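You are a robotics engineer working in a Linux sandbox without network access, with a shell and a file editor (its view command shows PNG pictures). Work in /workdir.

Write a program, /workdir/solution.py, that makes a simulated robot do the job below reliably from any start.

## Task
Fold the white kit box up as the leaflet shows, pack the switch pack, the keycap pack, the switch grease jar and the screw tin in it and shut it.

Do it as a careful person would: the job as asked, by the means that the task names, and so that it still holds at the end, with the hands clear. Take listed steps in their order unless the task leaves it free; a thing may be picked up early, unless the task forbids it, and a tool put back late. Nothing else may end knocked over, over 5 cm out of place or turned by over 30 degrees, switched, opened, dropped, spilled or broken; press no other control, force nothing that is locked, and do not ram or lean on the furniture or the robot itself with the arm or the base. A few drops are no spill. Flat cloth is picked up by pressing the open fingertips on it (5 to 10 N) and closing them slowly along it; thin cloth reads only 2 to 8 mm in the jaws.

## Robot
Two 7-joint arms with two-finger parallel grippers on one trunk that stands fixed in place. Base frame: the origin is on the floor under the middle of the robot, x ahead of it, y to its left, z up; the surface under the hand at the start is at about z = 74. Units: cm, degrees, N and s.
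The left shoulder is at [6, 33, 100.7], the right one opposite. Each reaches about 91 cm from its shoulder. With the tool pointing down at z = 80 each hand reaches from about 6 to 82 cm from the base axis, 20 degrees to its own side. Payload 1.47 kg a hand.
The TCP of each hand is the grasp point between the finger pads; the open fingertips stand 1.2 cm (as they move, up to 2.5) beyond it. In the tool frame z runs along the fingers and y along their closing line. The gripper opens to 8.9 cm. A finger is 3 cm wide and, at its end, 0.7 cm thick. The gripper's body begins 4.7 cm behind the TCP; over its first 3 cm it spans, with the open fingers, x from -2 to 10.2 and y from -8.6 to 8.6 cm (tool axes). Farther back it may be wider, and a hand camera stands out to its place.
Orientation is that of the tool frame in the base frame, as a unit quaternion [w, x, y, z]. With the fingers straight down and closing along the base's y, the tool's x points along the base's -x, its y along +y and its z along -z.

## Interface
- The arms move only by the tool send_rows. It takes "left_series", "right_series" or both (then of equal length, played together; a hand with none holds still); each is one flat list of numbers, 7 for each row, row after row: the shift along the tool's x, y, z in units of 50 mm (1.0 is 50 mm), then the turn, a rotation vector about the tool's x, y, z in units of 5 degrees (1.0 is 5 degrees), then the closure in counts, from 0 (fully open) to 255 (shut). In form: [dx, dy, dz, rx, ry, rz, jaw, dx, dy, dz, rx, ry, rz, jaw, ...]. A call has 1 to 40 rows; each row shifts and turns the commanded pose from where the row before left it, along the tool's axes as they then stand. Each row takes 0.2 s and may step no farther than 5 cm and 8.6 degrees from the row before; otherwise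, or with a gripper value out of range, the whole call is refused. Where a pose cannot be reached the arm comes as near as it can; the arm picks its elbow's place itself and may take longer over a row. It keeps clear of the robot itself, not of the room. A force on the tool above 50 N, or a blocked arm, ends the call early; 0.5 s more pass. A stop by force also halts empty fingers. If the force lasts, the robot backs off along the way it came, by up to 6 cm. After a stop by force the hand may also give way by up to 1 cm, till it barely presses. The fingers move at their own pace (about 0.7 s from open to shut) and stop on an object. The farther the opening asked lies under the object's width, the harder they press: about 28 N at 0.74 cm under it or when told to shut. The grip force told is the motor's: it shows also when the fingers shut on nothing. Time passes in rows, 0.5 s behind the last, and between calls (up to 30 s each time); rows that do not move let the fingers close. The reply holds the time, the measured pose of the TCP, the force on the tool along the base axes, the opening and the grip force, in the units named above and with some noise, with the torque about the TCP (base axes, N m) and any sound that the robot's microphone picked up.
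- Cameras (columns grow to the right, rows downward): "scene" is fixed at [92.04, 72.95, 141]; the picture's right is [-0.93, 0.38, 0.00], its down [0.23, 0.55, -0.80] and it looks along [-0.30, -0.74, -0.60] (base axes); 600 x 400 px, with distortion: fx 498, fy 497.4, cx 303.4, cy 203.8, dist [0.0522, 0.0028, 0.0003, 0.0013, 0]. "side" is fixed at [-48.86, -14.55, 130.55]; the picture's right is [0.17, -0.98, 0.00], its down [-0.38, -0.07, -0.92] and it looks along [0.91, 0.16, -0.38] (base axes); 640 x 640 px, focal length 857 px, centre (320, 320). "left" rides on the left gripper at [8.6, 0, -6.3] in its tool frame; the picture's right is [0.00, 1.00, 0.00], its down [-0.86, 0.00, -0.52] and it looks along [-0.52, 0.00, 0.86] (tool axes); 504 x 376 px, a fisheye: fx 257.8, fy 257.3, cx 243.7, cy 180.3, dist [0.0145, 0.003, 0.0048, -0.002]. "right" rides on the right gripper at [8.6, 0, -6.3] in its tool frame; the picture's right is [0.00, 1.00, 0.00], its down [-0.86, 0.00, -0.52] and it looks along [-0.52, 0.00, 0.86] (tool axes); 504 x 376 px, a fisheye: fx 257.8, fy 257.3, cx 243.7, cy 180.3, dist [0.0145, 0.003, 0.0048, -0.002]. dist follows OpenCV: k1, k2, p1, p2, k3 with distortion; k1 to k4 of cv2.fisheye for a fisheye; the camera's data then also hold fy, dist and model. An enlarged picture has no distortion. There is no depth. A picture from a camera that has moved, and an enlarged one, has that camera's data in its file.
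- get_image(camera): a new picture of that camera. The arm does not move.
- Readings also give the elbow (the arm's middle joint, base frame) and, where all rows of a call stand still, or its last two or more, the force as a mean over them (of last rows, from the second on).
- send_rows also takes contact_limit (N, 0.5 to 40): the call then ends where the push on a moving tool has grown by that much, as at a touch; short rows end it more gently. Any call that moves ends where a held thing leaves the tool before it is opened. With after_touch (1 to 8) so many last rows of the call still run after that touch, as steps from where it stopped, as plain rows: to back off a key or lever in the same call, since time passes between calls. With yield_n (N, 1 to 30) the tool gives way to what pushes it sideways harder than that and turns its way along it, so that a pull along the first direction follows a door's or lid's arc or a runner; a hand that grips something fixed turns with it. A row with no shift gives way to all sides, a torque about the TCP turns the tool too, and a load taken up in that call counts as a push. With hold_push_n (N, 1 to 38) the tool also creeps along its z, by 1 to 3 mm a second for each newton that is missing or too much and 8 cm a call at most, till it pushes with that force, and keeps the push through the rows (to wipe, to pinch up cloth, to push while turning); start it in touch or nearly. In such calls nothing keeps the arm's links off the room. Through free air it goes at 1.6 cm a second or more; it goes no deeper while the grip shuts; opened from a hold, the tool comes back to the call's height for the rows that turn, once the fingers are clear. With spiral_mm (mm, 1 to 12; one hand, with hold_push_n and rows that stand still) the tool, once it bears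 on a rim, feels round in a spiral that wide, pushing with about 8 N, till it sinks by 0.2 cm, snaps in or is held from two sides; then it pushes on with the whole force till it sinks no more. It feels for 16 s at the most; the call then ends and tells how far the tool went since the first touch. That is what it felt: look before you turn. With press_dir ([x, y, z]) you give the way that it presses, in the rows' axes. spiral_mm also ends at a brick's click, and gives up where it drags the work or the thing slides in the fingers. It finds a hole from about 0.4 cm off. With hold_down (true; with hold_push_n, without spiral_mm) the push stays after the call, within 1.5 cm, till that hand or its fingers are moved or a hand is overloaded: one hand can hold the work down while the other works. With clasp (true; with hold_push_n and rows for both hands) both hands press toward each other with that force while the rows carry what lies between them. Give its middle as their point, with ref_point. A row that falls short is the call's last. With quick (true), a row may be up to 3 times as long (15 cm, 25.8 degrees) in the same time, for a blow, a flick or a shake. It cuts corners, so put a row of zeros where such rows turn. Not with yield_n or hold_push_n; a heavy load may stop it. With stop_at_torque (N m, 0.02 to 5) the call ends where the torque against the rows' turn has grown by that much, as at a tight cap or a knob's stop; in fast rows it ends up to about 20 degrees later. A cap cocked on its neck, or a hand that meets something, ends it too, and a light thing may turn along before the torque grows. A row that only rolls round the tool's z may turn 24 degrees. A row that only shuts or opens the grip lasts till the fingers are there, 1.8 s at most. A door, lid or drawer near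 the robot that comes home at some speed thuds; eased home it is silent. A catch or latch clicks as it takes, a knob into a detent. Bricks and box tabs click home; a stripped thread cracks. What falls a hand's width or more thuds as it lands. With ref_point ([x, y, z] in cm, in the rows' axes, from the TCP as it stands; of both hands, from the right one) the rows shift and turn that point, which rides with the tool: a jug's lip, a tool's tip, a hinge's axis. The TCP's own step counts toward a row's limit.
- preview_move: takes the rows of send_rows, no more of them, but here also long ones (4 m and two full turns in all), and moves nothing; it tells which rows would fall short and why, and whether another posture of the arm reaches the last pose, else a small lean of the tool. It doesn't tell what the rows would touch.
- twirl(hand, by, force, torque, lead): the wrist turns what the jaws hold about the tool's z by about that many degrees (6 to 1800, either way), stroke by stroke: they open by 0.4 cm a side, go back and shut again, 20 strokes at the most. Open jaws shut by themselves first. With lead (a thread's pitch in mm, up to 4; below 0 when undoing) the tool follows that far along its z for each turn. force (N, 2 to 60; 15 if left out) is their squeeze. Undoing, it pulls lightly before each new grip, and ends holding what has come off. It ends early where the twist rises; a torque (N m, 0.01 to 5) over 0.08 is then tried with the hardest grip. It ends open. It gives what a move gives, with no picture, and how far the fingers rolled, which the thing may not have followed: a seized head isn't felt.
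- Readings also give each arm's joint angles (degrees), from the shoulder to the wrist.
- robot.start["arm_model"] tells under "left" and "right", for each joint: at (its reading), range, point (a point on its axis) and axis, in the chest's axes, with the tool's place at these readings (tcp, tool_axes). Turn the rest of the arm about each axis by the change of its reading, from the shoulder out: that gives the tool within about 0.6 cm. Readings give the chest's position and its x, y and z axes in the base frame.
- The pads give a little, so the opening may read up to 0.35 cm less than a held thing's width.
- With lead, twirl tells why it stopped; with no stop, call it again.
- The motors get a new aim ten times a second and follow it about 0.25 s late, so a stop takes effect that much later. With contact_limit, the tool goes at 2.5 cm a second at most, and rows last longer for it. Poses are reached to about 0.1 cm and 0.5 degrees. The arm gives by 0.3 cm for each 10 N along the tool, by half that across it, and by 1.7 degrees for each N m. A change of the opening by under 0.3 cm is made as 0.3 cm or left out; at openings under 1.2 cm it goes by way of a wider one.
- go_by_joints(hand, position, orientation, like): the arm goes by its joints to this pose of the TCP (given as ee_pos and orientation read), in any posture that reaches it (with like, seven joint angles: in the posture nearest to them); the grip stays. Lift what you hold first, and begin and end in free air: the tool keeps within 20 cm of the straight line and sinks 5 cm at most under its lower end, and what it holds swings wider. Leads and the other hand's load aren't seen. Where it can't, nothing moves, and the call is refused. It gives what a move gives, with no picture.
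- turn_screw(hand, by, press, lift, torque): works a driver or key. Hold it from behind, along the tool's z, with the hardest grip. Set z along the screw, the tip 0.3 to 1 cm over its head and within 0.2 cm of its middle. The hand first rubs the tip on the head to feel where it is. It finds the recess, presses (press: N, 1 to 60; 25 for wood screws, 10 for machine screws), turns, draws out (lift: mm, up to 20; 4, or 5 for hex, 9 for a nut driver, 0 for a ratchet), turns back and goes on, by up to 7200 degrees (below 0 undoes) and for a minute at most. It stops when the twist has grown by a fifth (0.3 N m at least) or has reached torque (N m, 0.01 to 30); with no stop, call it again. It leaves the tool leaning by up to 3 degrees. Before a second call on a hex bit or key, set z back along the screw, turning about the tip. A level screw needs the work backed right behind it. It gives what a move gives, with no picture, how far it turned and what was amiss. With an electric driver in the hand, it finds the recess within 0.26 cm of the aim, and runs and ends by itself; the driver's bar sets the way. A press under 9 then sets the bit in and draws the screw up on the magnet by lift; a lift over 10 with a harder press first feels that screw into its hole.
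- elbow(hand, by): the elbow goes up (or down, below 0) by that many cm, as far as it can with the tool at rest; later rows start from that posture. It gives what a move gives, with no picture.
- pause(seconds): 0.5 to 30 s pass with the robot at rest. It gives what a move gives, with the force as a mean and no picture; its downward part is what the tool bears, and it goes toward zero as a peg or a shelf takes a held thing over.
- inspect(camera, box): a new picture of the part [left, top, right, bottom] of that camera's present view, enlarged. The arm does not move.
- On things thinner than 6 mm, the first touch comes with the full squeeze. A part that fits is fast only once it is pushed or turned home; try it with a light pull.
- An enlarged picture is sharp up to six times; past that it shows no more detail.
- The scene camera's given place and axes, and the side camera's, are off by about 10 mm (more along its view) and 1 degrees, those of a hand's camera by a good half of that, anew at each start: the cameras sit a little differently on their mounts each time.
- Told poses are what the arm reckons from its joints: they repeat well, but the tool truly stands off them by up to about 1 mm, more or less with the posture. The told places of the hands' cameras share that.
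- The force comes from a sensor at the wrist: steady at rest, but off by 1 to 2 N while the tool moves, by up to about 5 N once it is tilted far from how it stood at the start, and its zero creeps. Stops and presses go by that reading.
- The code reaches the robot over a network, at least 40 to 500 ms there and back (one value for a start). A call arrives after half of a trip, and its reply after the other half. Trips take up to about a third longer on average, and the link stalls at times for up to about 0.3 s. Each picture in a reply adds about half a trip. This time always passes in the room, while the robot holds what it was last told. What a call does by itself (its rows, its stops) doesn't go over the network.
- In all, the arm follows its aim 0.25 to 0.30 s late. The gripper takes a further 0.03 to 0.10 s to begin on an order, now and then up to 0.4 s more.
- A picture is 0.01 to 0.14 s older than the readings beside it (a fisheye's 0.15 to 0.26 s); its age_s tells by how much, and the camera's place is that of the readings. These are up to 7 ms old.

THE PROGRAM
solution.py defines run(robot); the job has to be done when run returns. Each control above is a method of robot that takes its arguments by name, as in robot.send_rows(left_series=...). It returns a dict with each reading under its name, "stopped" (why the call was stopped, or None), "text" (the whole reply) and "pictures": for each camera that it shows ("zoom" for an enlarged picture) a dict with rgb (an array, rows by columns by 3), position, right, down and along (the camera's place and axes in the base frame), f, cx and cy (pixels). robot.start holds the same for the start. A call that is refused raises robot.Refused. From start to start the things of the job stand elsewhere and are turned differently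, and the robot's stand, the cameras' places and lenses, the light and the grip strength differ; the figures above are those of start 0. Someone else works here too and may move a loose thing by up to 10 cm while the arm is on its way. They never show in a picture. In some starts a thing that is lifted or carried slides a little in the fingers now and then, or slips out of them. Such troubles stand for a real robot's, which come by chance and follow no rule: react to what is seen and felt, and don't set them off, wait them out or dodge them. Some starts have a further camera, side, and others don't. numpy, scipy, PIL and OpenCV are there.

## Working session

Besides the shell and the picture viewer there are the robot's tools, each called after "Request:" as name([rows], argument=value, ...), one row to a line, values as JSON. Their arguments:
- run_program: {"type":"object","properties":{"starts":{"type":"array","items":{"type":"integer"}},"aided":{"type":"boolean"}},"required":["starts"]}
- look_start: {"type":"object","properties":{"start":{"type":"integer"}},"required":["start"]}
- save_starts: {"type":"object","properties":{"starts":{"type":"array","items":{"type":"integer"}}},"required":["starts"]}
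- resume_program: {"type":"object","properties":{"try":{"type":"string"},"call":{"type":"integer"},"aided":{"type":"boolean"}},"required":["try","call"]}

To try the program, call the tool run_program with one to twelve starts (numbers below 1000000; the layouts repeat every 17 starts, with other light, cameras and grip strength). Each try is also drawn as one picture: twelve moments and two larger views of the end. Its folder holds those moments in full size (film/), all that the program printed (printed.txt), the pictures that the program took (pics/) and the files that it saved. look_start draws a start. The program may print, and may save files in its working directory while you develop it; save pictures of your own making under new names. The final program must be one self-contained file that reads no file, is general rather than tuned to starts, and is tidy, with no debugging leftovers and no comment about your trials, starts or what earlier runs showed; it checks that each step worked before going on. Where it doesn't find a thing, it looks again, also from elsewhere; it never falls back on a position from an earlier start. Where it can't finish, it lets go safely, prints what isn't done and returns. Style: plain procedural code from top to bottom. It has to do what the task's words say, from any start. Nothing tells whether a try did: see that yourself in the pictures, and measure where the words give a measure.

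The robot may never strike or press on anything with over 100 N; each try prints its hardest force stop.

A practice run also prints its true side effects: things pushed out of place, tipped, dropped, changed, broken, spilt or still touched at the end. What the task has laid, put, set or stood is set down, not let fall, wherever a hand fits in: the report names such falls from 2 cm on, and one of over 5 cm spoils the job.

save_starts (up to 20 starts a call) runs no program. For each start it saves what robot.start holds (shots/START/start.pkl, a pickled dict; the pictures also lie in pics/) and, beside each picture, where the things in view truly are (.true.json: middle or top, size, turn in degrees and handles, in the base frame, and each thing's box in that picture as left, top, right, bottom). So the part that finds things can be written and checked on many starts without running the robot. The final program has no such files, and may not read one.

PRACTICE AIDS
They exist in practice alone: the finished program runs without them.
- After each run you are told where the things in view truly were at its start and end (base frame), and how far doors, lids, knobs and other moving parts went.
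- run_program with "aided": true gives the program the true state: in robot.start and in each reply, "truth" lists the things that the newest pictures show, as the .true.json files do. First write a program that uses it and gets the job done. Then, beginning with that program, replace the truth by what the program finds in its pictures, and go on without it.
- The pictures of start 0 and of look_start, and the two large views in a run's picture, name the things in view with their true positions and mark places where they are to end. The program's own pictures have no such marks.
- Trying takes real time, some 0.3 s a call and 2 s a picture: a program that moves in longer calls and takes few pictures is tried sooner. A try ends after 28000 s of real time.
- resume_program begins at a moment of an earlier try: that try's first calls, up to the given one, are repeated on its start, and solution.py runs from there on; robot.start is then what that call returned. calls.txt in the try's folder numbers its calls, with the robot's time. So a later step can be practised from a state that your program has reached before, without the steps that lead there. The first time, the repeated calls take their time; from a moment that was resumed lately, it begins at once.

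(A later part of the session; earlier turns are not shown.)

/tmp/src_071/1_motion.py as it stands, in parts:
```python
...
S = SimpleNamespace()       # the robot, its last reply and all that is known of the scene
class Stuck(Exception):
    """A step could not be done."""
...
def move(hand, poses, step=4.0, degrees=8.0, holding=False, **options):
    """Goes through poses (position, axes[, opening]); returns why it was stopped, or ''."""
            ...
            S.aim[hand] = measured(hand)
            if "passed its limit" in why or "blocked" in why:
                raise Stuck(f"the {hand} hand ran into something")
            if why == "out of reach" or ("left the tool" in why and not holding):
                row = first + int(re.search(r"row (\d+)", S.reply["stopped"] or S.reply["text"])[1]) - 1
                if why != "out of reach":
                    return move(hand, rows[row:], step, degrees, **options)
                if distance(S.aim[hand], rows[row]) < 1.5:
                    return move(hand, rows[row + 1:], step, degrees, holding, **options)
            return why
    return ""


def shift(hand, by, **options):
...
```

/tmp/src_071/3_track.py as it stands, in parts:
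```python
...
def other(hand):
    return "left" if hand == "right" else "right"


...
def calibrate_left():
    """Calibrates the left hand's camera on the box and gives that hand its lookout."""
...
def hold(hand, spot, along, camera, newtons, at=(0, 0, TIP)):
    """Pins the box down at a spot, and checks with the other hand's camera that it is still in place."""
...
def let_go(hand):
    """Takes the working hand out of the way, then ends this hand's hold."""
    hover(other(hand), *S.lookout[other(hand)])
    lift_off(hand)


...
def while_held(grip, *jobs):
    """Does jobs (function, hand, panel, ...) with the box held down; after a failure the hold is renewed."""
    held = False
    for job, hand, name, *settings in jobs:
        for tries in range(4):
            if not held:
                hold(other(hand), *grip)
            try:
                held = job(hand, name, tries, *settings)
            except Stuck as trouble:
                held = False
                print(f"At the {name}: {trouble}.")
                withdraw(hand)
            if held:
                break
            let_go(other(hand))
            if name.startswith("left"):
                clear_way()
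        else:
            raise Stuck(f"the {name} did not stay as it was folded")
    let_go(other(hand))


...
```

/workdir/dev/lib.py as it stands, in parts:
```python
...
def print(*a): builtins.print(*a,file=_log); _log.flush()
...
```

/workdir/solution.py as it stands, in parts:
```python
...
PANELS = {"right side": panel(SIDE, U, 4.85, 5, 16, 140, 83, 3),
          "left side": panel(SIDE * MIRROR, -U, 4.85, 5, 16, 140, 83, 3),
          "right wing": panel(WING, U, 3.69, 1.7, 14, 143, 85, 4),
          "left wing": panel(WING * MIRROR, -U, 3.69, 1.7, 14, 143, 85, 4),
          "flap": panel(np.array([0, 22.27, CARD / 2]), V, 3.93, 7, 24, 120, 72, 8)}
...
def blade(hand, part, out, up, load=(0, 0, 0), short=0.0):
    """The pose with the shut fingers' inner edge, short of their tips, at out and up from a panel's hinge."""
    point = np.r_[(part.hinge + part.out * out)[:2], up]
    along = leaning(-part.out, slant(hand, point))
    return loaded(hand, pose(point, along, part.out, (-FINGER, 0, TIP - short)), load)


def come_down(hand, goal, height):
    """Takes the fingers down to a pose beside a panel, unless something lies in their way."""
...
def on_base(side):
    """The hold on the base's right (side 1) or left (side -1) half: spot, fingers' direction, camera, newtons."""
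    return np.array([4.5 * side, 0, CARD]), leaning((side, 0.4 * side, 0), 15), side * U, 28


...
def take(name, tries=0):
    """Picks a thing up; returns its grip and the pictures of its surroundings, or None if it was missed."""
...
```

Request:
run_program(starts=[100,101,102,103,104,105,106,107,108,109])

```text
start 100: the program ran to its end; ended at 1173 s after 607 calls; force stops 0; side effects: none; picture: runs/072_start100/film.png
truly, at the start (base frame, cm): white kit box middle [55.5, -7.6, 74.1], turned -157.0 degrees; switch pack middle [74.5, 23.6, 74.9], turned 94.0 degrees; white kit box inside top [55.6, -7.8, 74.3], turned -157.0 degrees; keycap pack middle [82.1, 11.1, 74.8], turned -25.0 degrees; switch grease jar middle [75.4, 7.6, 75.0], turned -103.0 degrees; screw tin middle [91.0, 22.0, 74.8], turned 138.0 degrees; white kit box right side middle [43.9, -12.6, 74.1], turned to 0.0 degrees (shut 90.0, open 0.0); white kit box right back ear middle [47.3, -20.4, 74.1], turned to 0.0 degrees (shut 90.0, open 0.0); white kit box right front ear middle [40.5, -4.6, 74.1], turned to -0.0 degrees (shut 90.0, open 0.0); white kit box inner wall middle [49.9, 5.2, 74.1], turned to -0.0 degrees (shut 90.0, open 0.0); white kit box back wall middle [58.9, -15.5, 74.1], turned to -0.0 degrees (shut 90.0, open 0.0); white kit box front wall middle [52.1, 0.3, 74.1], turned to -0.0 degrees (shut 90.0, open 0.0); white kit box wall top middle [51.0, 2.8, 74.1], turned to -0.0 degrees (shut 90.0, open 0.0); white kit box right lid wing middle [51.7, -27.7, 74.1], turned to 0.0 degrees (shut 90.0, open 0.0); white kit box lid middle [62.1, -22.9, 74.1], turned to -0.0 degrees (shut 90.0, open 0.0); white kit box left front ear middle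 [63.6, 5.4, 74.1], turned to -0.0 degrees (shut 90.0, open 0.0)
truly, at the end (base frame, cm): white kit box middle [45.8, -9.4, 74.1], turned -130.0 degrees; switch pack middle [49.4, -5.3, 75.2], turned 140.0 degrees; white kit box inside top [45.9, -9.5, 74.3], turned -130.0 degrees; keycap pack middle [47.2, -9.4, 75.1], turned 140.0 degrees; switch grease jar middle [41.3, -12.1, 75.3], turned -108.0 degrees; screw tin middle [44.3, -14.9, 75.1], turned 125.0 degrees; white kit box lid middle [46.3, -9.8, 79.0], turned to 91.8 degrees (shut 90.0, open 0.0); white kit box wall top middle [41.3, -5.6, 79.0], turned to 80.8 degrees (shut 90.0, open 0.0); white kit box lid flap middle [41.9, -6.1, 77.2], turned to 87.7 degrees (shut 90.0, open 0.0); white kit box inner wall middle [41.6, -5.9, 76.7], turned to 98.2 degrees (shut 90.0, open 0.0); white kit box back wall middle [50.6, -13.4, 76.6], turned to 87.3 degrees (shut 90.0, open 0.0); white kit box front wall middle [41.0, -5.4, 76.6], turned to 89.5 degrees (shut 90.0, open 0.0); white kit box left lid wing middle [52.4, -2.1, 77.3], turned to 87.8 degrees (shut 90.0, open 0.0); white kit box right lid wing middle [39.8, -17.1, 77.3], turned to 87.7 degrees (shut 90.0, open 0.0); white kit box left front ear middle [45.9, -0.1, 76.6], turned to 89.6 degrees (shut 90.0, open 0.0); white kit box left back ear middle [55.1, -7.4, 76.6], turned to 89.4 degrees (shut 90.0, open 0.0)
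truly, parts that move: white kit box right side turns from 90 (shut) to 0 (open) degrees: 0 at the start, 0 to 139.5 on the way, 89.5 at the end; white kit box right back ear turns from 90 (shut) to 0 (open) degrees: 0 at the start, -10.4 to 168.8 on the way, 89.1 at the end; white kit box right front ear turns from 90 (shut) to 0 (open) degrees: -0 at the start, -10.4 to 129.7 on the way, 89.6 at the end; white kit box inner wall turns from 90 (shut) to 0 (open) degrees: -0 at the start, -0.5 to 109.3 on the way, 98.2 at the end; white kit box back wall turns from 90 (shut) to 0 (open) degrees: -0 at the start, -0.5 to 87.3 on the way, 87.3 at the end; white kit box front wall turns from 90 (shut) to 0 (open) degrees: -0 at the start, -0 to 90.5 on the way, 89.5 at the end; white kit box wall top turns from 90 (shut) to 0 (open) degrees: -0 at the start, -0.6 to 98.5 on the way, 80.8 at the end; white kit box right lid wing turns from 90 (shut) to 0 (open) degrees: 0 at the start, 0 to 147 on the way, 87.7 at the end
The box is folded, packed and shut.

start 101: the program ran to its end; ended at 1042 s after 525 calls; force stops 0; side effects: none; picture: runs/072_start101/film.png
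truly, at the start (base frame, cm): white kit box middle [49.4, 0.0, 74.1], turned -133.0 degrees; switch pack middle [65.7, 14.8, 74.9], turned -147.0 degrees; white kit box inside top [49.5, -0.1, 74.3], turned -133.0 degrees; keycap pack middle [68.5, 25.3, 74.8], turned -75.0 degrees; switch grease jar middle [74.6, 28.8, 75.0], turned 33.0 degrees; screw tin middle [58.6, 21.8, 74.8], turned -170.0 degrees; white kit box right side middle [40.9, -9.3, 74.1], turned to 0.0 degrees (shut 90.0, open 0.0); white kit box right front ear middle [34.5, -3.4, 74.1], turned to 0.0 degrees (shut 90.0, open 0.0); white kit box right back ear middle [47.2, -15.0, 74.1], turned to 0.0 degrees (shut 90.0, open 0.0); white kit box front wall middle [43.1, 5.8, 74.1], turned to -0.0 degrees (shut 90.0, open 0.0); white kit box wall top middle [41.0, 7.6, 74.1], turned to -0.0 degrees (shut 90.0, open 0.0); white kit box inner wall middle [39.1, 9.4, 74.1], turned to -0.0 degrees (shut 90.0, open 0.0); white kit box back wall middle [55.7, -5.8, 74.1], turned to -0.0 degrees (shut 90.0, open 0.0); white kit box right lid wing middle [54.1, -19.9, 74.1], turned to 0.0 degrees (shut 90.0, open 0.0); white kit box left front ear middle [51.4, 15.1, 74.1], turned to -0.0 degrees (shut 90.0, open 0.0); white kit box lid middle [61.6, -11.3, 74.1], turned to 0.0 degrees (shut 90.0, open 0.0)
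truly, at the end (base frame, cm): white kit box middle [38.6, -3.7, 74.1], turned -124.0 degrees; switch pack middle [41.8, 0.4, 75.2], turned 146.0 degrees; white kit box inside top [38.7, -3.8, 74.3], turned -124.0 degrees; keycap pack middle [39.9, -3.8, 75.1], turned -33.0 degrees; switch grease jar middle [34.3, -6.9, 75.3], turned 19.0 degrees; screw tin middle [37.7, -9.4, 75.1], turned -174.0 degrees; white kit box lid middle [39.2, -4.1, 79.1], turned to 91.6 degrees (shut 90.0, open 0.0); white kit box wall top middle [33.7, -0.4, 79.0], turned to 81.2 degrees (shut 90.0, open 0.0); white kit box lid flap middle [34.4, -0.9, 77.2], turned to 87.9 degrees (shut 90.0, open 0.0); white kit box inner wall middle [34.0, -0.6, 76.7], turned to 97.9 degrees (shut 90.0, open 0.0); white kit box back wall middle [43.8, -7.2, 76.6], turned to 87.3 degrees (shut 90.0, open 0.0); white kit box front wall middle [33.4, -0.3, 76.6], turned to 89.5 degrees (shut 90.0, open 0.0); white kit box right lid wing middle [33.5, -12.0, 77.3], turned to 87.7 degrees (shut 90.0, open 0.0); white kit box left lid wing middle [44.3, 4.2, 77.3], turned to 89.8 degrees (shut 90.0, open 0.0); white kit box right front ear middle [29.7, -6.5, 76.6], turned to 89.6 degrees (shut 90.0, open 0.0); white kit box right back ear middle [39.3, -13.1, 76.6], turned to 89.4 degrees (shut 90.0, open 0.0)
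truly, parts that move: white kit box right side turns from 90 (shut) to 0 (open) degrees: 0 at the start, 0 to 138.7 on the way, 89.5 at the end; white kit box right front ear turns from 90 (shut) to 0 (open) degrees: 0 at the start, -8.6 to 131 on the way, 89.6 at the end; white kit box right back ear turns from 90 (shut) to 0 (open) degrees: 0 at the start, -8.6 to 171.6 on the way, 89.4 at the end; white kit box front wall turns from 90 (shut) to 0 (open) degrees: -0 at the start, -0 to 92.7 on the way, 89.5 at the end; white kit box wall top turns from 90 (shut) to 0 (open) degrees: -0 at the start, -0.4 to 97.8 on the way, 81.2 at the end; white kit box inner wall turns from 90 (shut) to 0 (open) degrees: -0 at the start, -0.6 to 108.7 on the way, 97.9 at the end; white kit box back wall turns from 90 (shut) to 0 (open) degrees: -0 at the start, -0.2 to 87.3 on the way, 87.3 at the end; white kit box right lid wing turns from 90 (shut) to 0 (open) degrees: 0 at the start, 0 to 143.8 on the way, 87.7 at the end
The box is folded, packed and shut.

start 102: the program ran to its end; ended at 1261 s after 548 calls; force stops 0; side effects: none; picture: runs/072_start102/film.png
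truly, at the start (base frame, cm): white kit box middle [52.8, -9.9, 74.1], turned -123.0 degrees; switch pack middle [75.5, 6.0, 74.9], turned 62.0 degrees; white kit box inside top [53.0, -10.0, 74.3], turned -123.0 degrees; keycap pack middle [67.8, 19.0, 74.8], turned 1.0 degrees; switch grease jar middle [58.3, 11.6, 75.0], turned -107.0 degrees; screw tin middle [72.2, 11.8, 74.8], turned -147.0 degrees; white kit box right front ear middle [38.7, -15.8, 74.1], turned to -0.0 degrees (shut 90.0, open 0.0); white kit box right side middle [46.0, -20.5, 74.1], turned to 0.0 degrees (shut 90.0, open 0.0); white kit box front wall middle [45.6, -5.3, 74.1], turned to -0.0 degrees (shut 90.0, open 0.0); white kit box right back ear middle [53.2, -25.1, 74.1], turned to 0.0 degrees (shut 90.0, open 0.0); white kit box wall top middle [43.3, -3.8, 74.1], turned to -0.0 degrees (shut 90.0, open 0.0); white kit box inner wall middle [41.0, -2.4, 74.1], turned to -0.0 degrees (shut 90.0, open 0.0); white kit box back wall middle [60.0, -14.6, 74.1], turned to -0.0 degrees (shut 90.0, open 0.0); white kit box right lid wing middle [60.9, -28.7, 74.1], turned to 0.0 degrees (shut 90.0, open 0.0); white kit box left front ear middle [52.2, 5.3, 74.1], turned to -0.0 degrees (shut 90.0, open 0.0); white kit box lid middle [66.8, -18.9, 74.1], turned to -0.0 degrees (shut 90.0, open 0.0)
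truly, at the end (base frame, cm): white kit box middle [41.8, -6.6, 74.1], turned -127.0 degrees; switch pack middle [45.1, -2.4, 75.2], turned 143.0 degrees; white kit box inside top [41.9, -6.7, 74.3], turned -127.0 degrees; keycap pack middle [43.0, -6.6, 75.1], turned 143.0 degrees; switch grease jar middle [37.4, -9.6, 75.3], turned -114.0 degrees; screw tin middle [40.5, -12.3, 75.1], turned -154.0 degrees; white kit box lid middle [42.4, -7.1, 79.0], turned to 91.9 degrees (shut 90.0, open 0.0); white kit box wall top middle [37.2, -3.1, 79.0], turned to 81.1 degrees (shut 90.0, open 0.0); white kit box lid flap middle [37.8, -3.6, 77.1], turned to 87.6 degrees (shut 90.0, open 0.0); white kit box inner wall middle [37.5, -3.3, 76.7], turned to 97.9 degrees (shut 90.0, open 0.0); white kit box front wall middle [36.9, -2.9, 76.6], turned to 89.5 degrees (shut 90.0, open 0.0); white kit box back wall middle [46.8, -10.4, 76.6], turned to 87.3 degrees (shut 90.0, open 0.0); white kit box left lid wing middle [48.0, 0.8, 77.3], turned to 90.8 degrees (shut 90.0, open 0.0); white kit box right lid wing middle [36.2, -14.7, 77.3], turned to 87.8 degrees (shut 90.0, open 0.0); white kit box right front ear middle [32.8, -8.9, 76.6], turned to 89.6 degrees (shut 90.0, open 0.0); white kit box left front ear middle [41.6, 2.7, 76.6], turned to 89.6 degrees (shut 90.0, open 0.0)
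truly, parts that move: white kit box right front ear turns from 90 (shut) to 0 (open) degrees: -0 at the start, -8.6 to 130.1 on the way, 89.6 at the end; white kit box right side turns from 90 (shut) to 0 (open) degrees: 0 at the start, 0 to 138.7 on the way, 89.7 at the end; white kit box front wall turns from 90 (shut) to 0 (open) degrees: -0 at the start, -0 to 89.9 on the way, 89.5 at the end; white kit box right back ear turns from 90 (shut) to 0 (open) degrees: 0 at the start, -8.6 to 171 on the way, 89.5 at the end; white kit box wall top turns from 90 (shut) to 0 (open) degrees: -0 at the start, -0.5 to 97.9 on the way, 81.1 at the end; white kit box inner wall turns from 90 (shut) to 0 (open) degrees: -0 at the start, -0.5 to 108.4 on the way, 97.9 at the end; white kit box back wall turns from 90 (shut) to 0 (open) degrees: -0 at the start, -0.3 to 87.3 on the way, 87.3 at the end; white kit box right lid wing turns from 90 (shut) to 0 (open) degrees: 0 at the start, 0 to 142.5 on the way, 87.8 at the end
The box is folded, packed and shut.

start 103: the program ran to its end; ended at 1026 s after 569 calls; force stops 0; side effects: none; picture: runs/072_start103/film.png
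truly, at the start (base frame, cm): white kit box middle [57.2, -13.8, 74.1], turned -135.0 degrees; switch pack middle [80.0, 8.3, 74.9], turned -21.0 degrees; white kit box inside top [57.3, -13.9, 74.3], turned -135.0 degrees; keycap pack middle [66.4, 7.5, 74.8], turned 141.0 degrees; switch grease jar middle [86.8, 14.8, 75.0], turned -174.0 degrees; screw tin middle [75.9, -1.9, 74.8], turned -38.0 degrees; white kit box right side middle [48.3, -22.7, 74.1], turned to 0.0 degrees (shut 90.0, open 0.0); white kit box right front ear middle [42.1, -16.5, 74.1], turned to -0.0 degrees (shut 90.0, open 0.0); white kit box right back ear middle [54.3, -28.7, 74.1], turned to 0.0 degrees (shut 90.0, open 0.0); white kit box front wall middle [51.1, -7.7, 74.1], turned to -0.0 degrees (shut 90.0, open 0.0); white kit box wall top middle [49.2, -5.8, 74.1], turned to -0.0 degrees (shut 90.0, open 0.0); white kit box back wall middle [63.2, -19.9, 74.1], turned to -0.0 degrees (shut 90.0, open 0.0); white kit box right lid wing middle [61.0, -33.9, 74.1], turned to 0.0 degrees (shut 90.0, open 0.0); white kit box inner wall middle [47.3, -3.9, 74.1], turned to -0.0 degrees (shut 90.0, open 0.0); white kit box left front ear middle [59.9, 1.3, 74.1], turned to -0.0 degrees (shut 90.0, open 0.0); white kit box lid middle [68.9, -25.6, 74.1], turned to -0.0 degrees (shut 90.0, open 0.0)
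truly, at the end (base frame, cm): white kit box middle [48.1, -13.9, 74.1], turned -129.0 degrees; switch pack middle [51.7, -10.0, 75.2], turned -39.0 degrees; white kit box inside top [48.3, -14.0, 74.3], turned -129.0 degrees; keycap pack middle [49.5, -14.2, 75.1], turned 141.0 degrees; switch grease jar middle [43.7, -16.8, 75.3], turned -173.0 degrees; screw tin middle [46.6, -19.6, 75.1], turned -28.0 degrees; white kit box lid middle [48.7, -14.3, 79.1], turned to 91.3 degrees (shut 90.0, open 0.0); white kit box wall top middle [43.6, -10.2, 79.0], turned to 80.9 degrees (shut 90.0, open 0.0); white kit box lid flap middle [44.3, -10.7, 77.3], turned to 88.2 degrees (shut 90.0, open 0.0); white kit box inner wall middle [43.9, -10.4, 76.7], turned to 98.1 degrees (shut 90.0, open 0.0); white kit box back wall middle [53.0, -17.9, 76.6], turned to 87.2 degrees (shut 90.0, open 0.0); white kit box front wall middle [43.4, -10.0, 76.6], turned to 89.5 degrees (shut 90.0, open 0.0); white kit box left lid wing middle [54.6, -6.6, 77.3], turned to 89.6 degrees (shut 90.0, open 0.0); white kit box right lid wing middle [42.2, -21.7, 77.3], turned to 87.7 degrees (shut 90.0, open 0.0); white kit box left back ear middle [57.4, -11.8, 76.6], turned to 89.4 degrees (shut 90.0, open 0.0); white kit box right back ear middle [47.9, -23.4, 76.6], turned to 89.4 degrees (shut 90.0, open 0.0)
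truly, parts that move: white kit box right side turns from 90 (shut) to 0 (open) degrees: 0 at the start, 0 to 138.4 on the way, 89.5 at the end; white kit box right front ear turns from 90 (shut) to 0 (open) degrees: -0 at the start, -8 to 132.1 on the way, 89.6 at the end; white kit box right back ear turns from 90 (shut) to 0 (open) degrees: 0 at the start, -8 to 169.9 on the way, 89.4 at the end; white kit box front wall turns from 90 (shut) to 0 (open) degrees: -0 at the start, -0.1 to 93.5 on the way, 89.5 at the end; white kit box wall top turns from 90 (shut) to 0 (open) degrees: -0 at the start, -0.6 to 98.7 on the way, 80.9 at the end; white kit box back wall turns from 90 (shut) to 0 (open) degrees: -0 at the start, -0.1 to 87.2 on the way, 87.2 at the end; white kit box right lid wing turns from 90 (shut) to 0 (open) degrees: 0 at the start, 0 to 145 on the way, 87.7 at the end; white kit box inner wall turns from 90 (shut) to 0 (open) degrees: -0 at the start, -0.3 to 109 on the way, 98.1 at the end
The box is folded, packed and shut.

start 104: the program ran to its end; ended at 1032 s after 584 calls; force stops 0; side effects: none; picture: runs/072_start104/film.png
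truly, at the start (base frame, cm): white kit box middle [57.3, -11.8, 74.1], turned -138.0 degrees; switch pack middle [71.5, 8.6, 74.9], turned -114.0 degrees; white kit box inside top [57.4, -11.9, 74.3], turned -138.0 degrees; keycap pack middle [82.2, 7.6, 74.8], turned -113.0 degrees; switch grease jar middle [74.4, 0.8, 75.0], turned 104.0 degrees; screw tin middle [76.6, 17.5, 74.8], turned -41.0 degrees; white kit box right front ear middle [42.1, -13.7, 74.1], turned to -0.0 degrees (shut 90.0, open 0.0); white kit box right side middle [48.0, -20.2, 74.1], turned to 0.0 degrees (shut 90.0, open 0.0); white kit box right back ear middle [53.7, -26.5, 74.1], turned to 0.0 degrees (shut 90.0, open 0.0); white kit box front wall middle [51.6, -5.4, 74.1], turned to -0.0 degrees (shut 90.0, open 0.0); white kit box wall top middle [49.7, -3.4, 74.1], turned to -0.0 degrees (shut 90.0, open 0.0); white kit box inner wall middle [47.9, -1.4, 74.1], turned to -0.0 degrees (shut 90.0, open 0.0); white kit box back wall middle [63.1, -18.2, 74.1], turned to -0.0 degrees (shut 90.0, open 0.0); white kit box left front ear middle [60.8, 3.1, 74.1], turned to -0.0 degrees (shut 90.0, open 0.0); white kit box right lid wing middle [60.1, -32.0, 74.1], turned to 0.0 degrees (shut 90.0, open 0.0); white kit box lid middle [68.4, -24.2, 74.1], turned to -0.0 degrees (shut 90.0, open 0.0)
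truly, at the end (base frame, cm): white kit box middle [45.3, -9.1, 74.1], turned -129.0 degrees; switch pack middle [48.8, -5.0, 75.2], turned -39.0 degrees; white kit box inside top [45.5, -9.2, 74.3], turned -129.0 degrees; keycap pack middle [46.5, -9.3, 75.1], turned -39.0 degrees; switch grease jar middle [40.7, -12.0, 75.3], turned 113.0 degrees; screw tin middle [43.8, -14.9, 75.1], turned -45.0 degrees; white kit box lid middle [45.9, -9.6, 79.0], turned to 92.3 degrees (shut 90.0, open 0.0); white kit box wall top middle [40.8, -5.4, 79.0], turned to 82.0 degrees (shut 90.0, open 0.0); white kit box lid flap middle [41.4, -5.9, 77.0], turned to 87.2 degrees (shut 90.0, open 0.0); white kit box inner wall middle [41.1, -5.7, 76.7], turned to 97.0 degrees (shut 90.0, open 0.0); white kit box front wall middle [40.6, -5.2, 76.6], turned to 89.4 degrees (shut 90.0, open 0.0); white kit box back wall middle [50.2, -13.1, 76.6], turned to 87.3 degrees (shut 90.0, open 0.0); white kit box right lid wing middle [39.5, -16.9, 77.2], turned to 87.7 degrees (shut 90.0, open 0.0); white kit box left lid wing middle [51.8, -1.9, 77.2], turned to 91.2 degrees (shut 90.0, open 0.0); white kit box right front ear middle [36.2, -11.0, 76.6], turned to 89.6 degrees (shut 90.0, open 0.0); white kit box right back ear middle [45.1, -18.6, 76.6], turned to 89.4 degrees (shut 90.0, open 0.0)
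truly, parts that move: white kit box right front ear turns from 90 (shut) to 0 (open) degrees: -0 at the start, -7.2 to 130.4 on the way, 89.6 at the end; white kit box right side turns from 90 (shut) to 0 (open) degrees: 0 at the start, 0 to 138 on the way, 89.5 at the end; white kit box right back ear turns from 90 (shut) to 0 (open) degrees: 0 at the start, -7.1 to 172 on the way, 89.4 at the end; white kit box front wall turns from 90 (shut) to 0 (open) degrees: -0 at the start, -0 to 90 on the way, 89.4 at the end; white kit box wall top turns from 90 (shut) to 0 (open) degrees: -0 at the start, -0.5 to 97.9 on the way, 82 at the end; white kit box inner wall turns from 90 (shut) to 0 (open) degrees: -0 at the start, -0.6 to 109.2 on the way, 97 at the end; white kit box back wall turns from 90 (shut) to 0 (open) degrees: -0 at the start, -0.1 to 87.3 on the way, 87.3 at the end; white kit box left front ear turns from 90 (shut) to 0 (open) degrees: -0 at the start, -7.8 to 127.6 on the way, 89.6 at the end
The box is folded, packed and shut.

start 105: the program ran to its end; ended at 965 s after 531 calls; force stops 0; side effects: none; picture: runs/072_start105/film.png
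truly, at the start (base frame, cm): white kit box middle [54.9, -20.7, 74.1], turned -137.0 degrees; switch pack middle [64.3, -2.8, 74.9], turned -39.0 degrees; white kit box inside top [55.0, -20.8, 74.3], turned -137.0 degrees; keycap pack middle [72.5, 0.6, 74.8], turned -86.0 degrees; switch grease jar middle [54.6, 1.6, 75.0], turned -69.0 degrees; screw tin middle [65.5, 7.3, 74.8], turned -32.0 degrees; white kit box right front ear middle [39.7, -22.8, 74.1], turned to -0.0 degrees (shut 90.0, open 0.0); white kit box right side middle [45.6, -29.2, 74.1], turned to 0.0 degrees (shut 90.0, open 0.0); white kit box left front ear middle [58.1, -5.8, 74.1], turned to -0.0 degrees (shut 90.0, open 0.0); white kit box front wall middle [49.0, -14.4, 74.1], turned to -0.0 degrees (shut 90.0, open 0.0); white kit box inner wall middle [45.4, -10.4, 74.1], turned to -0.0 degrees (shut 90.0, open 0.0); white kit box wall top middle [47.2, -12.4, 74.1], turned to -0.0 degrees (shut 90.0, open 0.0); white kit box right back ear middle [51.4, -35.5, 74.1], turned to 0.0 degrees (shut 90.0, open 0.0); white kit box back wall middle [60.7, -27.0, 74.1], turned to -0.0 degrees (shut 90.0, open 0.0); white kit box left side middle [64.1, -12.2, 74.1], turned to 0.0 degrees (shut 90.0, open 0.0); white kit box right lid wing middle [57.9, -40.9, 74.1], turned to 0.0 degrees (shut 90.0, open 0.0)
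truly, at the end (base frame, cm): white kit box middle [39.8, -15.3, 74.1], turned -129.0 degrees; switch pack middle [43.4, -11.4, 75.2], turned -39.0 degrees; white kit box inside top [40.0, -15.4, 74.3], turned -129.0 degrees; keycap pack middle [41.0, -15.5, 75.1], turned -40.0 degrees; switch grease jar middle [35.3, -18.0, 75.3], turned -69.0 degrees; screw tin middle [38.3, -20.9, 75.1], turned -42.0 degrees; white kit box lid middle [40.4, -15.8, 79.1], turned to 91.4 degrees (shut 90.0, open 0.0); white kit box wall top middle [35.3, -11.6, 79.0], turned to 80.5 degrees (shut 90.0, open 0.0); white kit box lid flap middle [35.9, -12.1, 77.2], turned to 88.0 degrees (shut 90.0, open 0.0); white kit box inner wall middle [35.6, -11.9, 76.7], turned to 98.6 degrees (shut 90.0, open 0.0); white kit box front wall middle [35.0, -11.4, 76.6], turned to 89.5 degrees (shut 90.0, open 0.0); white kit box back wall middle [44.7, -19.3, 76.6], turned to 87.3 degrees (shut 90.0, open 0.0); white kit box right lid wing middle [34.0, -23.1, 77.3], turned to 87.7 degrees (shut 90.0, open 0.0); white kit box right front ear middle [30.7, -17.2, 76.6], turned to 89.6 degrees (shut 90.0, open 0.0); white kit box right back ear middle [39.6, -24.8, 76.6], turned to 89.4 degrees (shut 90.0, open 0.0); white kit box left front ear middle [39.9, -6.0, 76.6], turned to 89.6 degrees (shut 90.0, open 0.0)
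truly, parts that move: white kit box right front ear turns from 90 (shut) to 0 (open) degrees: -0 at the start, -7.3 to 130.4 on the way, 89.6 at the end; white kit box right side turns from 90 (shut) to 0 (open) degrees: 0 at the start, 0 to 138 on the way, 89.6 at the end; white kit box left front ear turns from 90 (shut) to 0 (open) degrees: -0 at the start, -7.8 to 130.1 on the way, 89.6 at the end; white kit box front wall turns from 90 (shut) to 0 (open) degrees: -0 at the start, -0.1 to 93.5 on the way, 89.5 at the end; white kit box inner wall turns from 90 (shut) to 0 (open) degrees: -0 at the start, -0.5 to 109 on the way, 98.6 at the end; white kit box wall top turns from 90 (shut) to 0 (open) degrees: -0 at the start, -0.7 to 97.8 on the way, 80.5 at the end; white kit box right back ear turns from 90 (shut) to 0 (open) degrees: 0 at the start, -7.2 to 172 on the way, 89.4 at the end; white kit box back wall turns from 90 (shut) to 0 (open) degrees: -0 at the start, -0.5 to 87.3 on the way, 87.3 at the end
The box is folded, packed and shut.

start 106: the program ran to its end; ended at 1070 s after 547 calls; force stops 0; side effects: none; picture: runs/072_start106/film.png
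truly, at the start (base frame, cm): white kit box middle [44.7, -11.1, 74.1], turned -138.0 degrees; switch pack middle [62.7, 4.8, 74.9], turned -118.0 degrees; white kit box inside top [44.8, -11.2, 74.3], turned -138.0 degrees; keycap pack middle [63.4, 23.6, 74.8], turned 49.0 degrees; switch grease jar middle [59.2, 13.8, 75.0], turned 123.0 degrees; screw tin middle [69.0, 16.3, 74.8], turned -104.0 degrees; white kit box left front ear middle [48.1, 3.8, 74.1], turned to -0.0 degrees (shut 90.0, open 0.0); white kit box right side middle [35.3, -19.5, 74.1], turned to 0.0 degrees (shut 90.0, open 0.0); white kit box right front ear middle [29.5, -13.0, 74.1], turned to -0.0 degrees (shut 90.0, open 0.0); white kit box front wall middle [38.9, -4.7, 74.1], turned to -0.0 degrees (shut 90.0, open 0.0); white kit box wall top middle [37.1, -2.7, 74.1], turned to -0.0 degrees (shut 90.0, open 0.0); white kit box inner wall middle [35.3, -0.7, 74.1], turned to -0.0 degrees (shut 90.0, open 0.0); white kit box left side middle [54.0, -2.7, 74.1], turned to 0.0 degrees (shut 90.0, open 0.0); white kit box right back ear middle [41.0, -25.8, 74.1], turned to 0.0 degrees (shut 90.0, open 0.0); white kit box back wall middle [50.4, -17.5, 74.1], turned to -0.0 degrees (shut 90.0, open 0.0); kit box leaflet middle [87.4, 7.5, 87.3], turned -134.0 degrees
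truly, at the end (base frame, cm): white kit box middle [34.8, -7.2, 74.1], turned -134.0 degrees; switch pack middle [38.7, -3.4, 75.2], turned -44.0 degrees; white kit box inside top [35.0, -7.3, 74.3], turned -134.0 degrees; keycap pack middle [36.1, -7.5, 75.1], turned 136.0 degrees; switch grease jar middle [30.1, -9.7, 75.3], turned 18.0 degrees; screw tin middle [32.9, -12.7, 75.1], turned -113.0 degrees; white kit box lid middle [35.4, -7.7, 79.0], turned to 92.0 degrees (shut 90.0, open 0.0); white kit box wall top middle [30.6, -3.1, 79.0], turned to 81.3 degrees (shut 90.0, open 0.0); white kit box lid flap middle [31.2, -3.7, 77.1], turned to 87.6 degrees (shut 90.0, open 0.0); white kit box inner wall middle [30.9, -3.4, 76.7], turned to 97.8 degrees (shut 90.0, open 0.0); white kit box front wall middle [30.4, -2.9, 76.6], turned to 89.5 degrees (shut 90.0, open 0.0); white kit box back wall middle [39.4, -11.5, 76.6], turned to 87.3 degrees (shut 90.0, open 0.0); white kit box right lid wing middle [28.4, -14.5, 77.3], turned to 87.7 degrees (shut 90.0, open 0.0); white kit box left lid wing middle [41.8, -0.4, 77.3], turned to 90.2 degrees (shut 90.0, open 0.0); white kit box right front ear middle [25.6, -8.3, 76.6], turned to 89.6 degrees (shut 90.0, open 0.0); white kit box right back ear middle [33.9, -16.6, 76.6], turned to 89.4 degrees (shut 90.0, open 0.0)
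truly, parts that move: white kit box left front ear turns from 90 (shut) to 0 (open) degrees: -0 at the start, -7.8 to 128.9 on the way, 89.6 at the end; white kit box right side turns from 90 (shut) to 0 (open) degrees: 0 at the start, 0 to 138.1 on the way, 89.5 at the end; white kit box right front ear turns from 90 (shut) to 0 (open) degrees: -0 at the start, -7.5 to 130 on the way, 89.6 at the end; white kit box front wall turns from 90 (shut) to 0 (open) degrees: -0 at the start, -0 to 90 on the way, 89.5 at the end; white kit box wall top turns from 90 (shut) to 0 (open) degrees: -0 at the start, -0.5 to 97.8 on the way, 81.3 at the end; white kit box inner wall turns from 90 (shut) to 0 (open) degrees: -0 at the start, -0.2 to 108.2 on the way, 97.8 at the end; white kit box left side turns from 90 (shut) to 0 (open) degrees: 0 at the start, 0 to 138.3 on the way, 89.5 at the end; white kit box right back ear turns from 90 (shut) to 0 (open) degrees: 0 at the start, -7.5 to 172 on the way, 89.4 at the end
The box is folded, packed and shut.

start 107: the program ran to its end; ended at 1107 s after 579 calls; force stops 0; side effects: none; picture: runs/072_start107/film.png
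truly, at the start (base frame, cm): white kit box middle [53.9, -22.9, 74.1], turned -116.0 degrees; switch pack middle [67.5, -6.3, 74.9], turned -109.0 degrees; white kit box inside top [54.1, -23.0, 74.3], turned -116.0 degrees; keycap pack middle [80.7, 15.0, 74.8], turned -100.0 degrees; switch grease jar middle [77.3, 0.8, 75.0], turned 160.0 degrees; screw tin middle [64.2, 1.3, 74.8], turned -150.0 degrees; white kit box wall top middle [43.8, -17.9, 74.1], turned to -0.0 degrees (shut 90.0, open 0.0); white kit box inner wall middle [41.4, -16.7, 74.1], turned to -0.0 degrees (shut 90.0, open 0.0); white kit box front wall middle [46.2, -19.1, 74.1], turned to -0.0 degrees (shut 90.0, open 0.0); white kit box right front ear middle [40.5, -30.3, 74.1], turned to -0.0 degrees (shut 90.0, open 0.0); white kit box right side middle [48.3, -34.2, 74.1], turned to 0.0 degrees (shut 90.0, open 0.0); white kit box left front ear middle [51.7, -7.8, 74.1], turned to -0.0 degrees (shut 90.0, open 0.0); white kit box left side middle [59.5, -11.7, 74.1], turned to 0.0 degrees (shut 90.0, open 0.0); white kit box back wall middle [61.6, -26.8, 74.1], turned to -0.0 degrees (shut 90.0, open 0.0); white kit box right back ear middle [56.0, -38.0, 74.1], turned to 0.0 degrees (shut 90.0, open 0.0); white kit box left back ear middle [67.1, -15.5, 74.1], turned to 0.0 degrees (shut 90.0, open 0.0)
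truly, at the end (base frame, cm): white kit box middle [44.4, -14.0, 74.1], turned -138.0 degrees; switch pack middle [48.7, -10.6, 75.2], turned -47.0 degrees; white kit box inside top [44.5, -14.2, 74.3], turned -138.0 degrees; keycap pack middle [45.8, -14.1, 75.1], turned -48.0 degrees; switch grease jar middle [39.6, -15.9, 75.3], turned -150.0 degrees; screw tin middle [42.4, -19.5, 75.1], turned -157.0 degrees; white kit box lid middle [44.9, -14.6, 79.0], turned to 92.4 degrees (shut 90.0, open 0.0); white kit box wall top middle [40.5, -9.6, 79.0], turned to 81.6 degrees (shut 90.0, open 0.0); white kit box back wall middle [48.6, -18.7, 76.6], turned to 87.3 degrees (shut 90.0, open 0.0); white kit box lid flap middle [41.1, -10.3, 77.0], turned to 87.2 degrees (shut 90.0, open 0.0); white kit box inner wall middle [40.8, -9.9, 76.7], turned to 97.4 degrees (shut 90.0, open 0.0); white kit box front wall middle [40.3, -9.4, 76.6], turned to 89.5 degrees (shut 90.0, open 0.0); white kit box left lid wing middle [52.0, -7.9, 77.2], turned to 88.2 degrees (shut 90.0, open 0.0); white kit box left back ear middle [53.9, -13.5, 76.6], turned to 89.4 degrees (shut 90.0, open 0.0); white kit box right back ear middle [42.7, -23.4, 76.6], turned to 89.4 degrees (shut 90.0, open 0.0); white kit box right lid wing middle [37.4, -20.8, 77.2], turned to 87.7 degrees (shut 90.0, open 0.0)
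truly, parts that move: white kit box wall top turns from 90 (shut) to 0 (open) degrees: -0 at the start, -0.5 to 98 on the way, 81.6 at the end; white kit box inner wall turns from 90 (shut) to 0 (open) degrees: -0 at the start, -0.2 to 109.3 on the way, 97.4 at the end; white kit box front wall turns from 90 (shut) to 0 (open) degrees: -0 at the start, -0 to 93 on the way, 89.5 at the end; white kit box right front ear turns from 90 (shut) to 0 (open) degrees: -0 at the start, -12.2 to 129.8 on the way, 89.6 at the end; white kit box right side turns from 90 (shut) to 0 (open) degrees: 0 at the start, 0 to 140.4 on the way, 89.6 at the end; white kit box left front ear turns from 90 (shut) to 0 (open) degrees: -0 at the start, -8.7 to 128.7 on the way, 89.6 at the end; white kit box left side turns from 90 (shut) to 0 (open) degrees: 0 at the start, 0 to 138.7 on the way, 89.6 at the end; white kit box back wall turns from 90 (shut) to 0 (open) degrees: -0 at the start, -0.3 to 87.3 on the way, 87.3 at the end
The box is folded, packed and shut.

start 108: the program ran to its end; ended at 1077 s after 535 calls; force stops 0; side effects: none; picture: runs/072_start108/film.png
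truly, at the start (base frame, cm): white kit box middle [41.3, -9.1, 74.1], turned -146.0 degrees; switch pack middle [59.9, 1.9, 74.9], turned -106.0 degrees; white kit box inside top [41.4, -9.3, 74.3], turned -146.0 degrees; keycap pack middle [59.5, 16.7, 74.8], turned -156.0 degrees; switch grease jar middle [55.4, 9.7, 75.0], turned -143.0 degrees; screw tin middle [71.2, 14.5, 74.8], turned -84.0 degrees; white kit box back wall middle [46.1, -16.2, 74.1], turned to -0.0 degrees (shut 90.0, open 0.0); white kit box lid middle [50.6, -22.9, 74.1], turned to -0.0 degrees (shut 90.0, open 0.0); white kit box right back ear middle [35.7, -23.2, 74.1], turned to 0.0 degrees (shut 90.0, open 0.0); white kit box right side middle [30.9, -16.2, 74.1], turned to 0.0 degrees (shut 90.0, open 0.0); white kit box left back ear middle [56.5, -9.1, 74.1], turned to 0.0 degrees (shut 90.0, open 0.0); white kit box front wall middle [36.5, -2.0, 74.1], turned to -0.0 degrees (shut 90.0, open 0.0); white kit box left side middle [51.7, -2.1, 74.1], turned to 0.0 degrees (shut 90.0, open 0.0); white kit box right lid wing middle [41.3, -29.5, 74.1], turned to 0.0 degrees (shut 90.0, open 0.0); white kit box left lid wing middle [60.3, -16.7, 74.1], turned to 0.0 degrees (shut 90.0, open 0.0); white kit box wall top middle [34.9, 0.2, 74.1], turned to -0.0 degrees (shut 90.0, open 0.0)
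truly, at the end (base frame, cm): white kit box middle [37.4, -11.3, 74.1], turned -139.0 degrees; switch pack middle [41.4, -8.0, 75.2], turned -49.0 degrees; white kit box inside top [37.5, -11.5, 74.3], turned -139.0 degrees; keycap pack middle [38.5, -11.6, 75.1], turned -49.0 degrees; switch grease jar middle [32.4, -13.3, 75.3], turned -152.0 degrees; screw tin middle [34.8, -16.5, 75.1], turned -83.0 degrees; white kit box lid middle [37.9, -11.9, 79.0], turned to 91.7 degrees (shut 90.0, open 0.0); white kit box wall top middle [33.6, -6.9, 79.0], turned to 81.9 degrees (shut 90.0, open 0.0); white kit box lid flap middle [34.1, -7.5, 77.2], turned to 87.8 degrees (shut 90.0, open 0.0); white kit box inner wall middle [33.8, -7.2, 76.7], turned to 97.2 degrees (shut 90.0, open 0.0); white kit box front wall middle [33.3, -6.7, 76.6], turned to 89.4 degrees (shut 90.0, open 0.0); white kit box back wall middle [41.5, -16.1, 76.6], turned to 87.3 degrees (shut 90.0, open 0.0); white kit box right lid wing middle [30.3, -18.0, 77.3], turned to 87.7 degrees (shut 90.0, open 0.0); white kit box left lid wing middle [45.0, -5.3, 77.3], turned to 90.5 degrees (shut 90.0, open 0.0); white kit box right front ear middle [28.1, -11.7, 76.6], turned to 89.6 degrees (shut 90.0, open 0.0); white kit box left front ear middle [39.0, -2.2, 76.6], turned to 89.6 degrees (shut 90.0, open 0.0)
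truly, parts that move: white kit box back wall turns from 90 (shut) to 0 (open) degrees: -0 at the start, -0.3 to 87.3 on the way, 87.3 at the end; white kit box lid turns from 90 (shut) to 0 (open) degrees: -0 at the start, -1.7 to 92.9 on the way, 91.7 at the end; white kit box right back ear turns from 90 (shut) to 0 (open) degrees: 0 at the start, -7.6 to 171.4 on the way, 90.6 at the end; white kit box right side turns from 90 (shut) to 0 (open) degrees: 0 at the start, 0 to 138.2 on the way, 89.5 at the end; white kit box left back ear turns from 90 (shut) to 0 (open) degrees: 0 at the start, -10.6 to 168.1 on the way, 89.4 at the end; white kit box front wall turns from 90 (shut) to 0 (open) degrees: -0 at the start, -0 to 92.7 on the way, 89.4 at the end; white kit box left side turns from 90 (shut) to 0 (open) degrees: 0 at the start, 0 to 139.6 on the way, 89.5 at the end; white kit box right lid wing turns from 90 (shut) to 0 (open) degrees: 0 at the start, 0 to 142.3 on the way, 87.7 at the end
The box is folded, packed and shut.

start 109: the program ran to its end; ended at 1055 s after 580 calls; force stops 0; side effects: none; picture: runs/072_start109/film.png
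truly, at the start (base frame, cm): white kit box middle [44.2, -10.4, 74.1], turned -136.0 degrees; switch pack middle [61.3, 1.4, 74.9], turned -37.0 degrees; white kit box inside top [44.3, -10.5, 74.3], turned -136.0 degrees; keycap pack middle [64.4, 8.9, 74.8], turned 129.0 degrees; switch grease jar middle [72.3, 13.4, 75.0], turned -65.0 degrees; screw tin middle [78.7, 18.2, 74.8], turned -49.0 degrees; white kit box front wall middle [38.2, -4.3, 74.1], turned to -0.0 degrees (shut 90.0, open 0.0); white kit box right side middle [35.2, -19.2, 74.1], turned to 0.0 degrees (shut 90.0, open 0.0); white kit box right front ear middle [29.1, -12.9, 74.1], turned to -0.0 degrees (shut 90.0, open 0.0); white kit box wall top middle [36.3, -2.3, 74.1], turned to -0.0 degrees (shut 90.0, open 0.0); white kit box inner wall middle [34.4, -0.4, 74.1], turned to -0.0 degrees (shut 90.0, open 0.0); white kit box back wall middle [50.2, -16.5, 74.1], turned to -0.0 degrees (shut 90.0, open 0.0); white kit box right back ear middle [41.2, -25.3, 74.1], turned to 0.0 degrees (shut 90.0, open 0.0); white kit box left front ear middle [47.0, 4.6, 74.1], turned to -0.0 degrees (shut 90.0, open 0.0); white kit box left side middle [53.2, -1.6, 74.1], turned to 0.0 degrees (shut 90.0, open 0.0); white kit box lid middle [55.8, -22.3, 74.1], turned to -0.0 degrees (shut 90.0, open 0.0)
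truly, at the end (base frame, cm): white kit box middle [38.7, -9.4, 74.1], turned -130.0 degrees; switch pack middle [42.2, -5.6, 75.2], turned -40.0 degrees; white kit box inside top [38.8, -9.6, 74.3], turned -130.0 degrees; keycap pack middle [39.8, -9.6, 75.1], turned 140.0 degrees; switch grease jar middle [34.0, -12.3, 75.3], turned -74.0 degrees; screw tin middle [37.1, -15.1, 75.1], turned -55.0 degrees; white kit box lid middle [39.2, -9.9, 79.0], turned to 91.9 degrees (shut 90.0, open 0.0); white kit box wall top middle [34.2, -5.7, 79.0], turned to 82.1 degrees (shut 90.0, open 0.0); white kit box lid flap middle [34.8, -6.2, 77.1], turned to 87.6 degrees (shut 90.0, open 0.0); white kit box inner wall middle [34.5, -6.0, 76.7], turned to 97.0 degrees (shut 90.0, open 0.0); white kit box front wall middle [33.9, -5.5, 76.6], turned to 89.4 degrees (shut 90.0, open 0.0); white kit box back wall middle [43.5, -13.4, 76.6], turned to 87.3 degrees (shut 90.0, open 0.0); white kit box right lid wing middle [32.8, -17.2, 77.3], turned to 87.7 degrees (shut 90.0, open 0.0); white kit box left lid wing middle [45.2, -2.2, 77.3], turned to 90.4 degrees (shut 90.0, open 0.0); white kit box right front ear middle [29.6, -11.3, 76.6], turned to 89.6 degrees (shut 90.0, open 0.0); white kit box left front ear middle [38.8, -0.1, 76.6], turned to 89.6 degrees (shut 90.0, open 0.0)
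truly, parts that move: white kit box front wall turns from 90 (shut) to 0 (open) degrees: -0 at the start, -0 to 93.1 on the way, 89.4 at the end; white kit box right side turns from 90 (shut) to 0 (open) degrees: 0 at the start, 0 to 137.5 on the way, 89.5 at the end; white kit box right front ear turns from 90 (shut) to 0 (open) degrees: -0 at the start, -6.1 to 130.1 on the way, 89.6 at the end; white kit box wall top turns from 90 (shut) to 0 (open) degrees: -0 at the start, -0.8 to 98.9 on the way, 82.1 at the end; white kit box inner wall turns from 90 (shut) to 0 (open) degrees: -0 at the start, -0.5 to 108.5 on the way, 97 at the end; white kit box back wall turns from 90 (shut) to 0 (open) degrees: -0 at the start, -0.2 to 87.3 on the way, 87.3 at the end; white kit box right back ear turns from 90 (shut) to 0 (open) degrees: 0 at the start, -6.1 to 172 on the way, 89.4 at the end; white kit box left front ear turns from 90 (shut) to 0 (open) degrees: -0 at the start, -10.9 to 129.5 on the way, 89.6 at the end
The box is folded, packed and shut.
```

View /workdir/runs/072_start100/film.png

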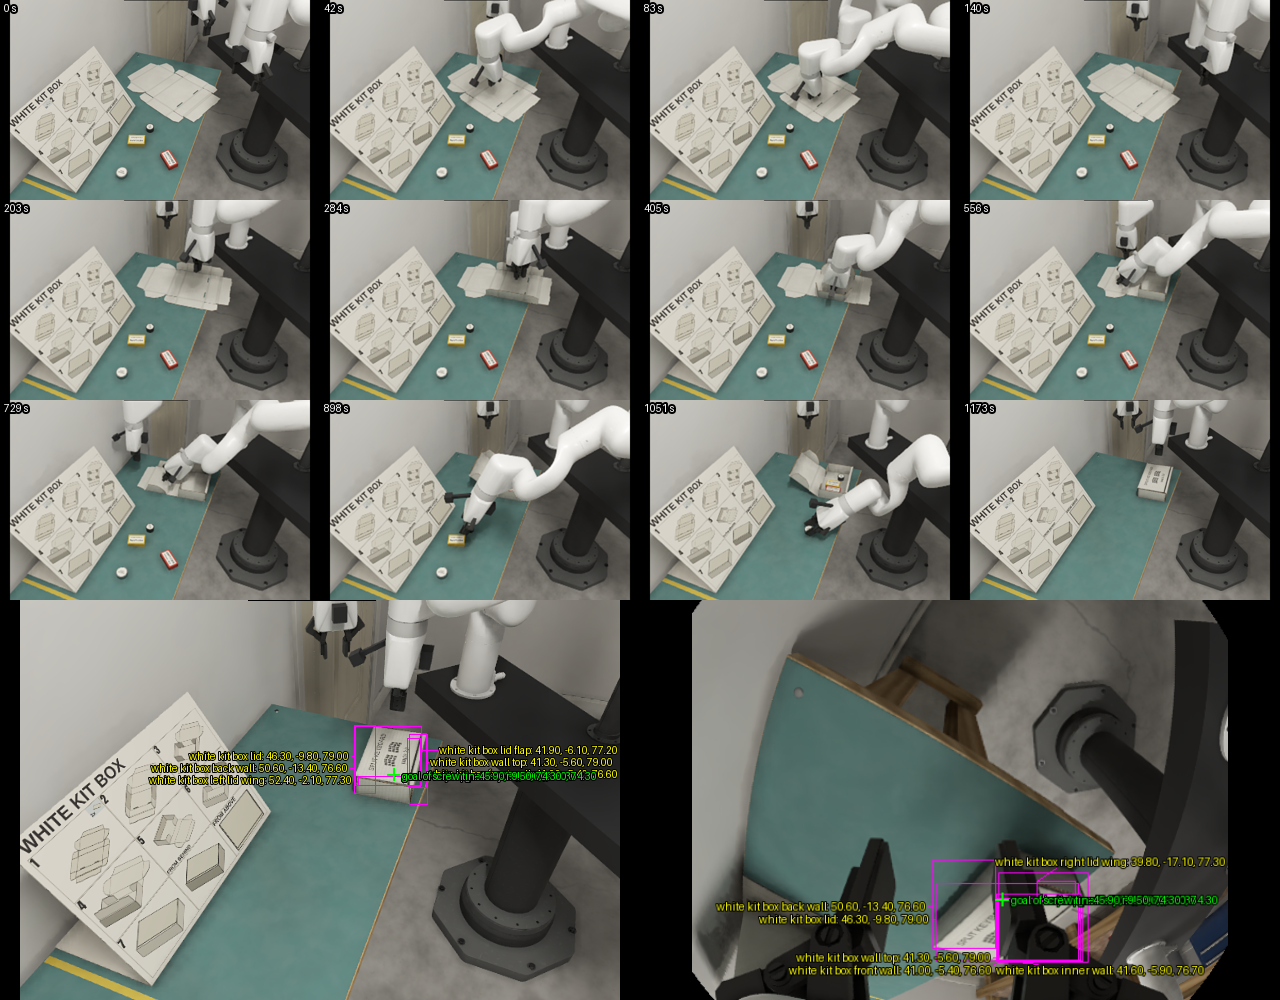

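```bash
cd /workdir; cp solution.py /tmp/solution_072.py; ls runs/072_start100 runs/072_start100/film; for d in runs/072_*; do echo $d $(grep -c . $d/calls.txt) ; cat $d/printed.txt; done; sed -n 1,5p runs/072_start100/calls.txt | cut -c1-300; grep -il "left the tool\|thud" runs/072_*/*.txt
```

```text
runs/072_start100:
calls.txt
film
film.png
pics
printed.txt
solution.py

runs/072_start100/film:
00_0s.png
01_42s.png
02_83s.png
03_140s.png
04_203s.png
05_284s.png
06_405s.png
07_556s.png
08_729s.png
09_898s.png
10_1051s.png
11_1173s.png
runs/072_start100 607
The box is folded, packed and shut.
runs/072_start101 525
The box is folded, packed and shut.
runs/072_start102 548
The box is folded, packed and shut.
runs/072_start103 569
The box is folded, packed and shut.
runs/072_start104 584
The box is folded, packed and shut.
runs/072_start105 531
The box is folded, packed and shut.
runs/072_start106 547
The box is folded, packed and shut.
runs/072_start107 579
The box is folded, packed and shut.
runs/072_start108 535
The box is folded, packed and shut.
runs/072_start109 580
The box is folded, packed and shut.
1 1.5 s send_rows
2 2.4 s send_rows
3 2.5 s get_image
4 9.2 s send_rows
5 10.1 s send_rows
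```

```bash
cd /workdir; python - <<'E'
def sub(f,a,b):
    s=open(f).read(); assert s.count(a)==1,(f,a); open(f,'w').write(s.replace(a,b))
sub('src/1_motion.py','''                    return move(hand, rows[row + 1:], step, degrees, holding, **options)
            return why
''','''                    return move(hand, rows[row + 1:], step, degrees, holding, **options)
            if "left the tool" in why:
                print(f"What the {hand} hand held slipped out of its fingers.")
            return why
''')
sub('src/3_track.py','''                break
            let_go(other(hand))
''','''                break
            print(f"The {name} does not stand as it should yet.")
            let_go(other(hand))
''')
E
cat src/[0-9]_*.py > /tmp/final.py
cp /tmp/final.py solution.py
cat >> solution.py <<'E'


def fold_sides():
    if S.box[0] > 50:
        hold("left", *on_base(-1))
        come_down("right", blade("right", PANELS["right side"], 5.8, 0.9), 19)
        raise Stuck("test while holding")
    calibrate_left()
    take("switch pack")
    raise Stuck("test while carrying")
E
```

```text
(no output)
```

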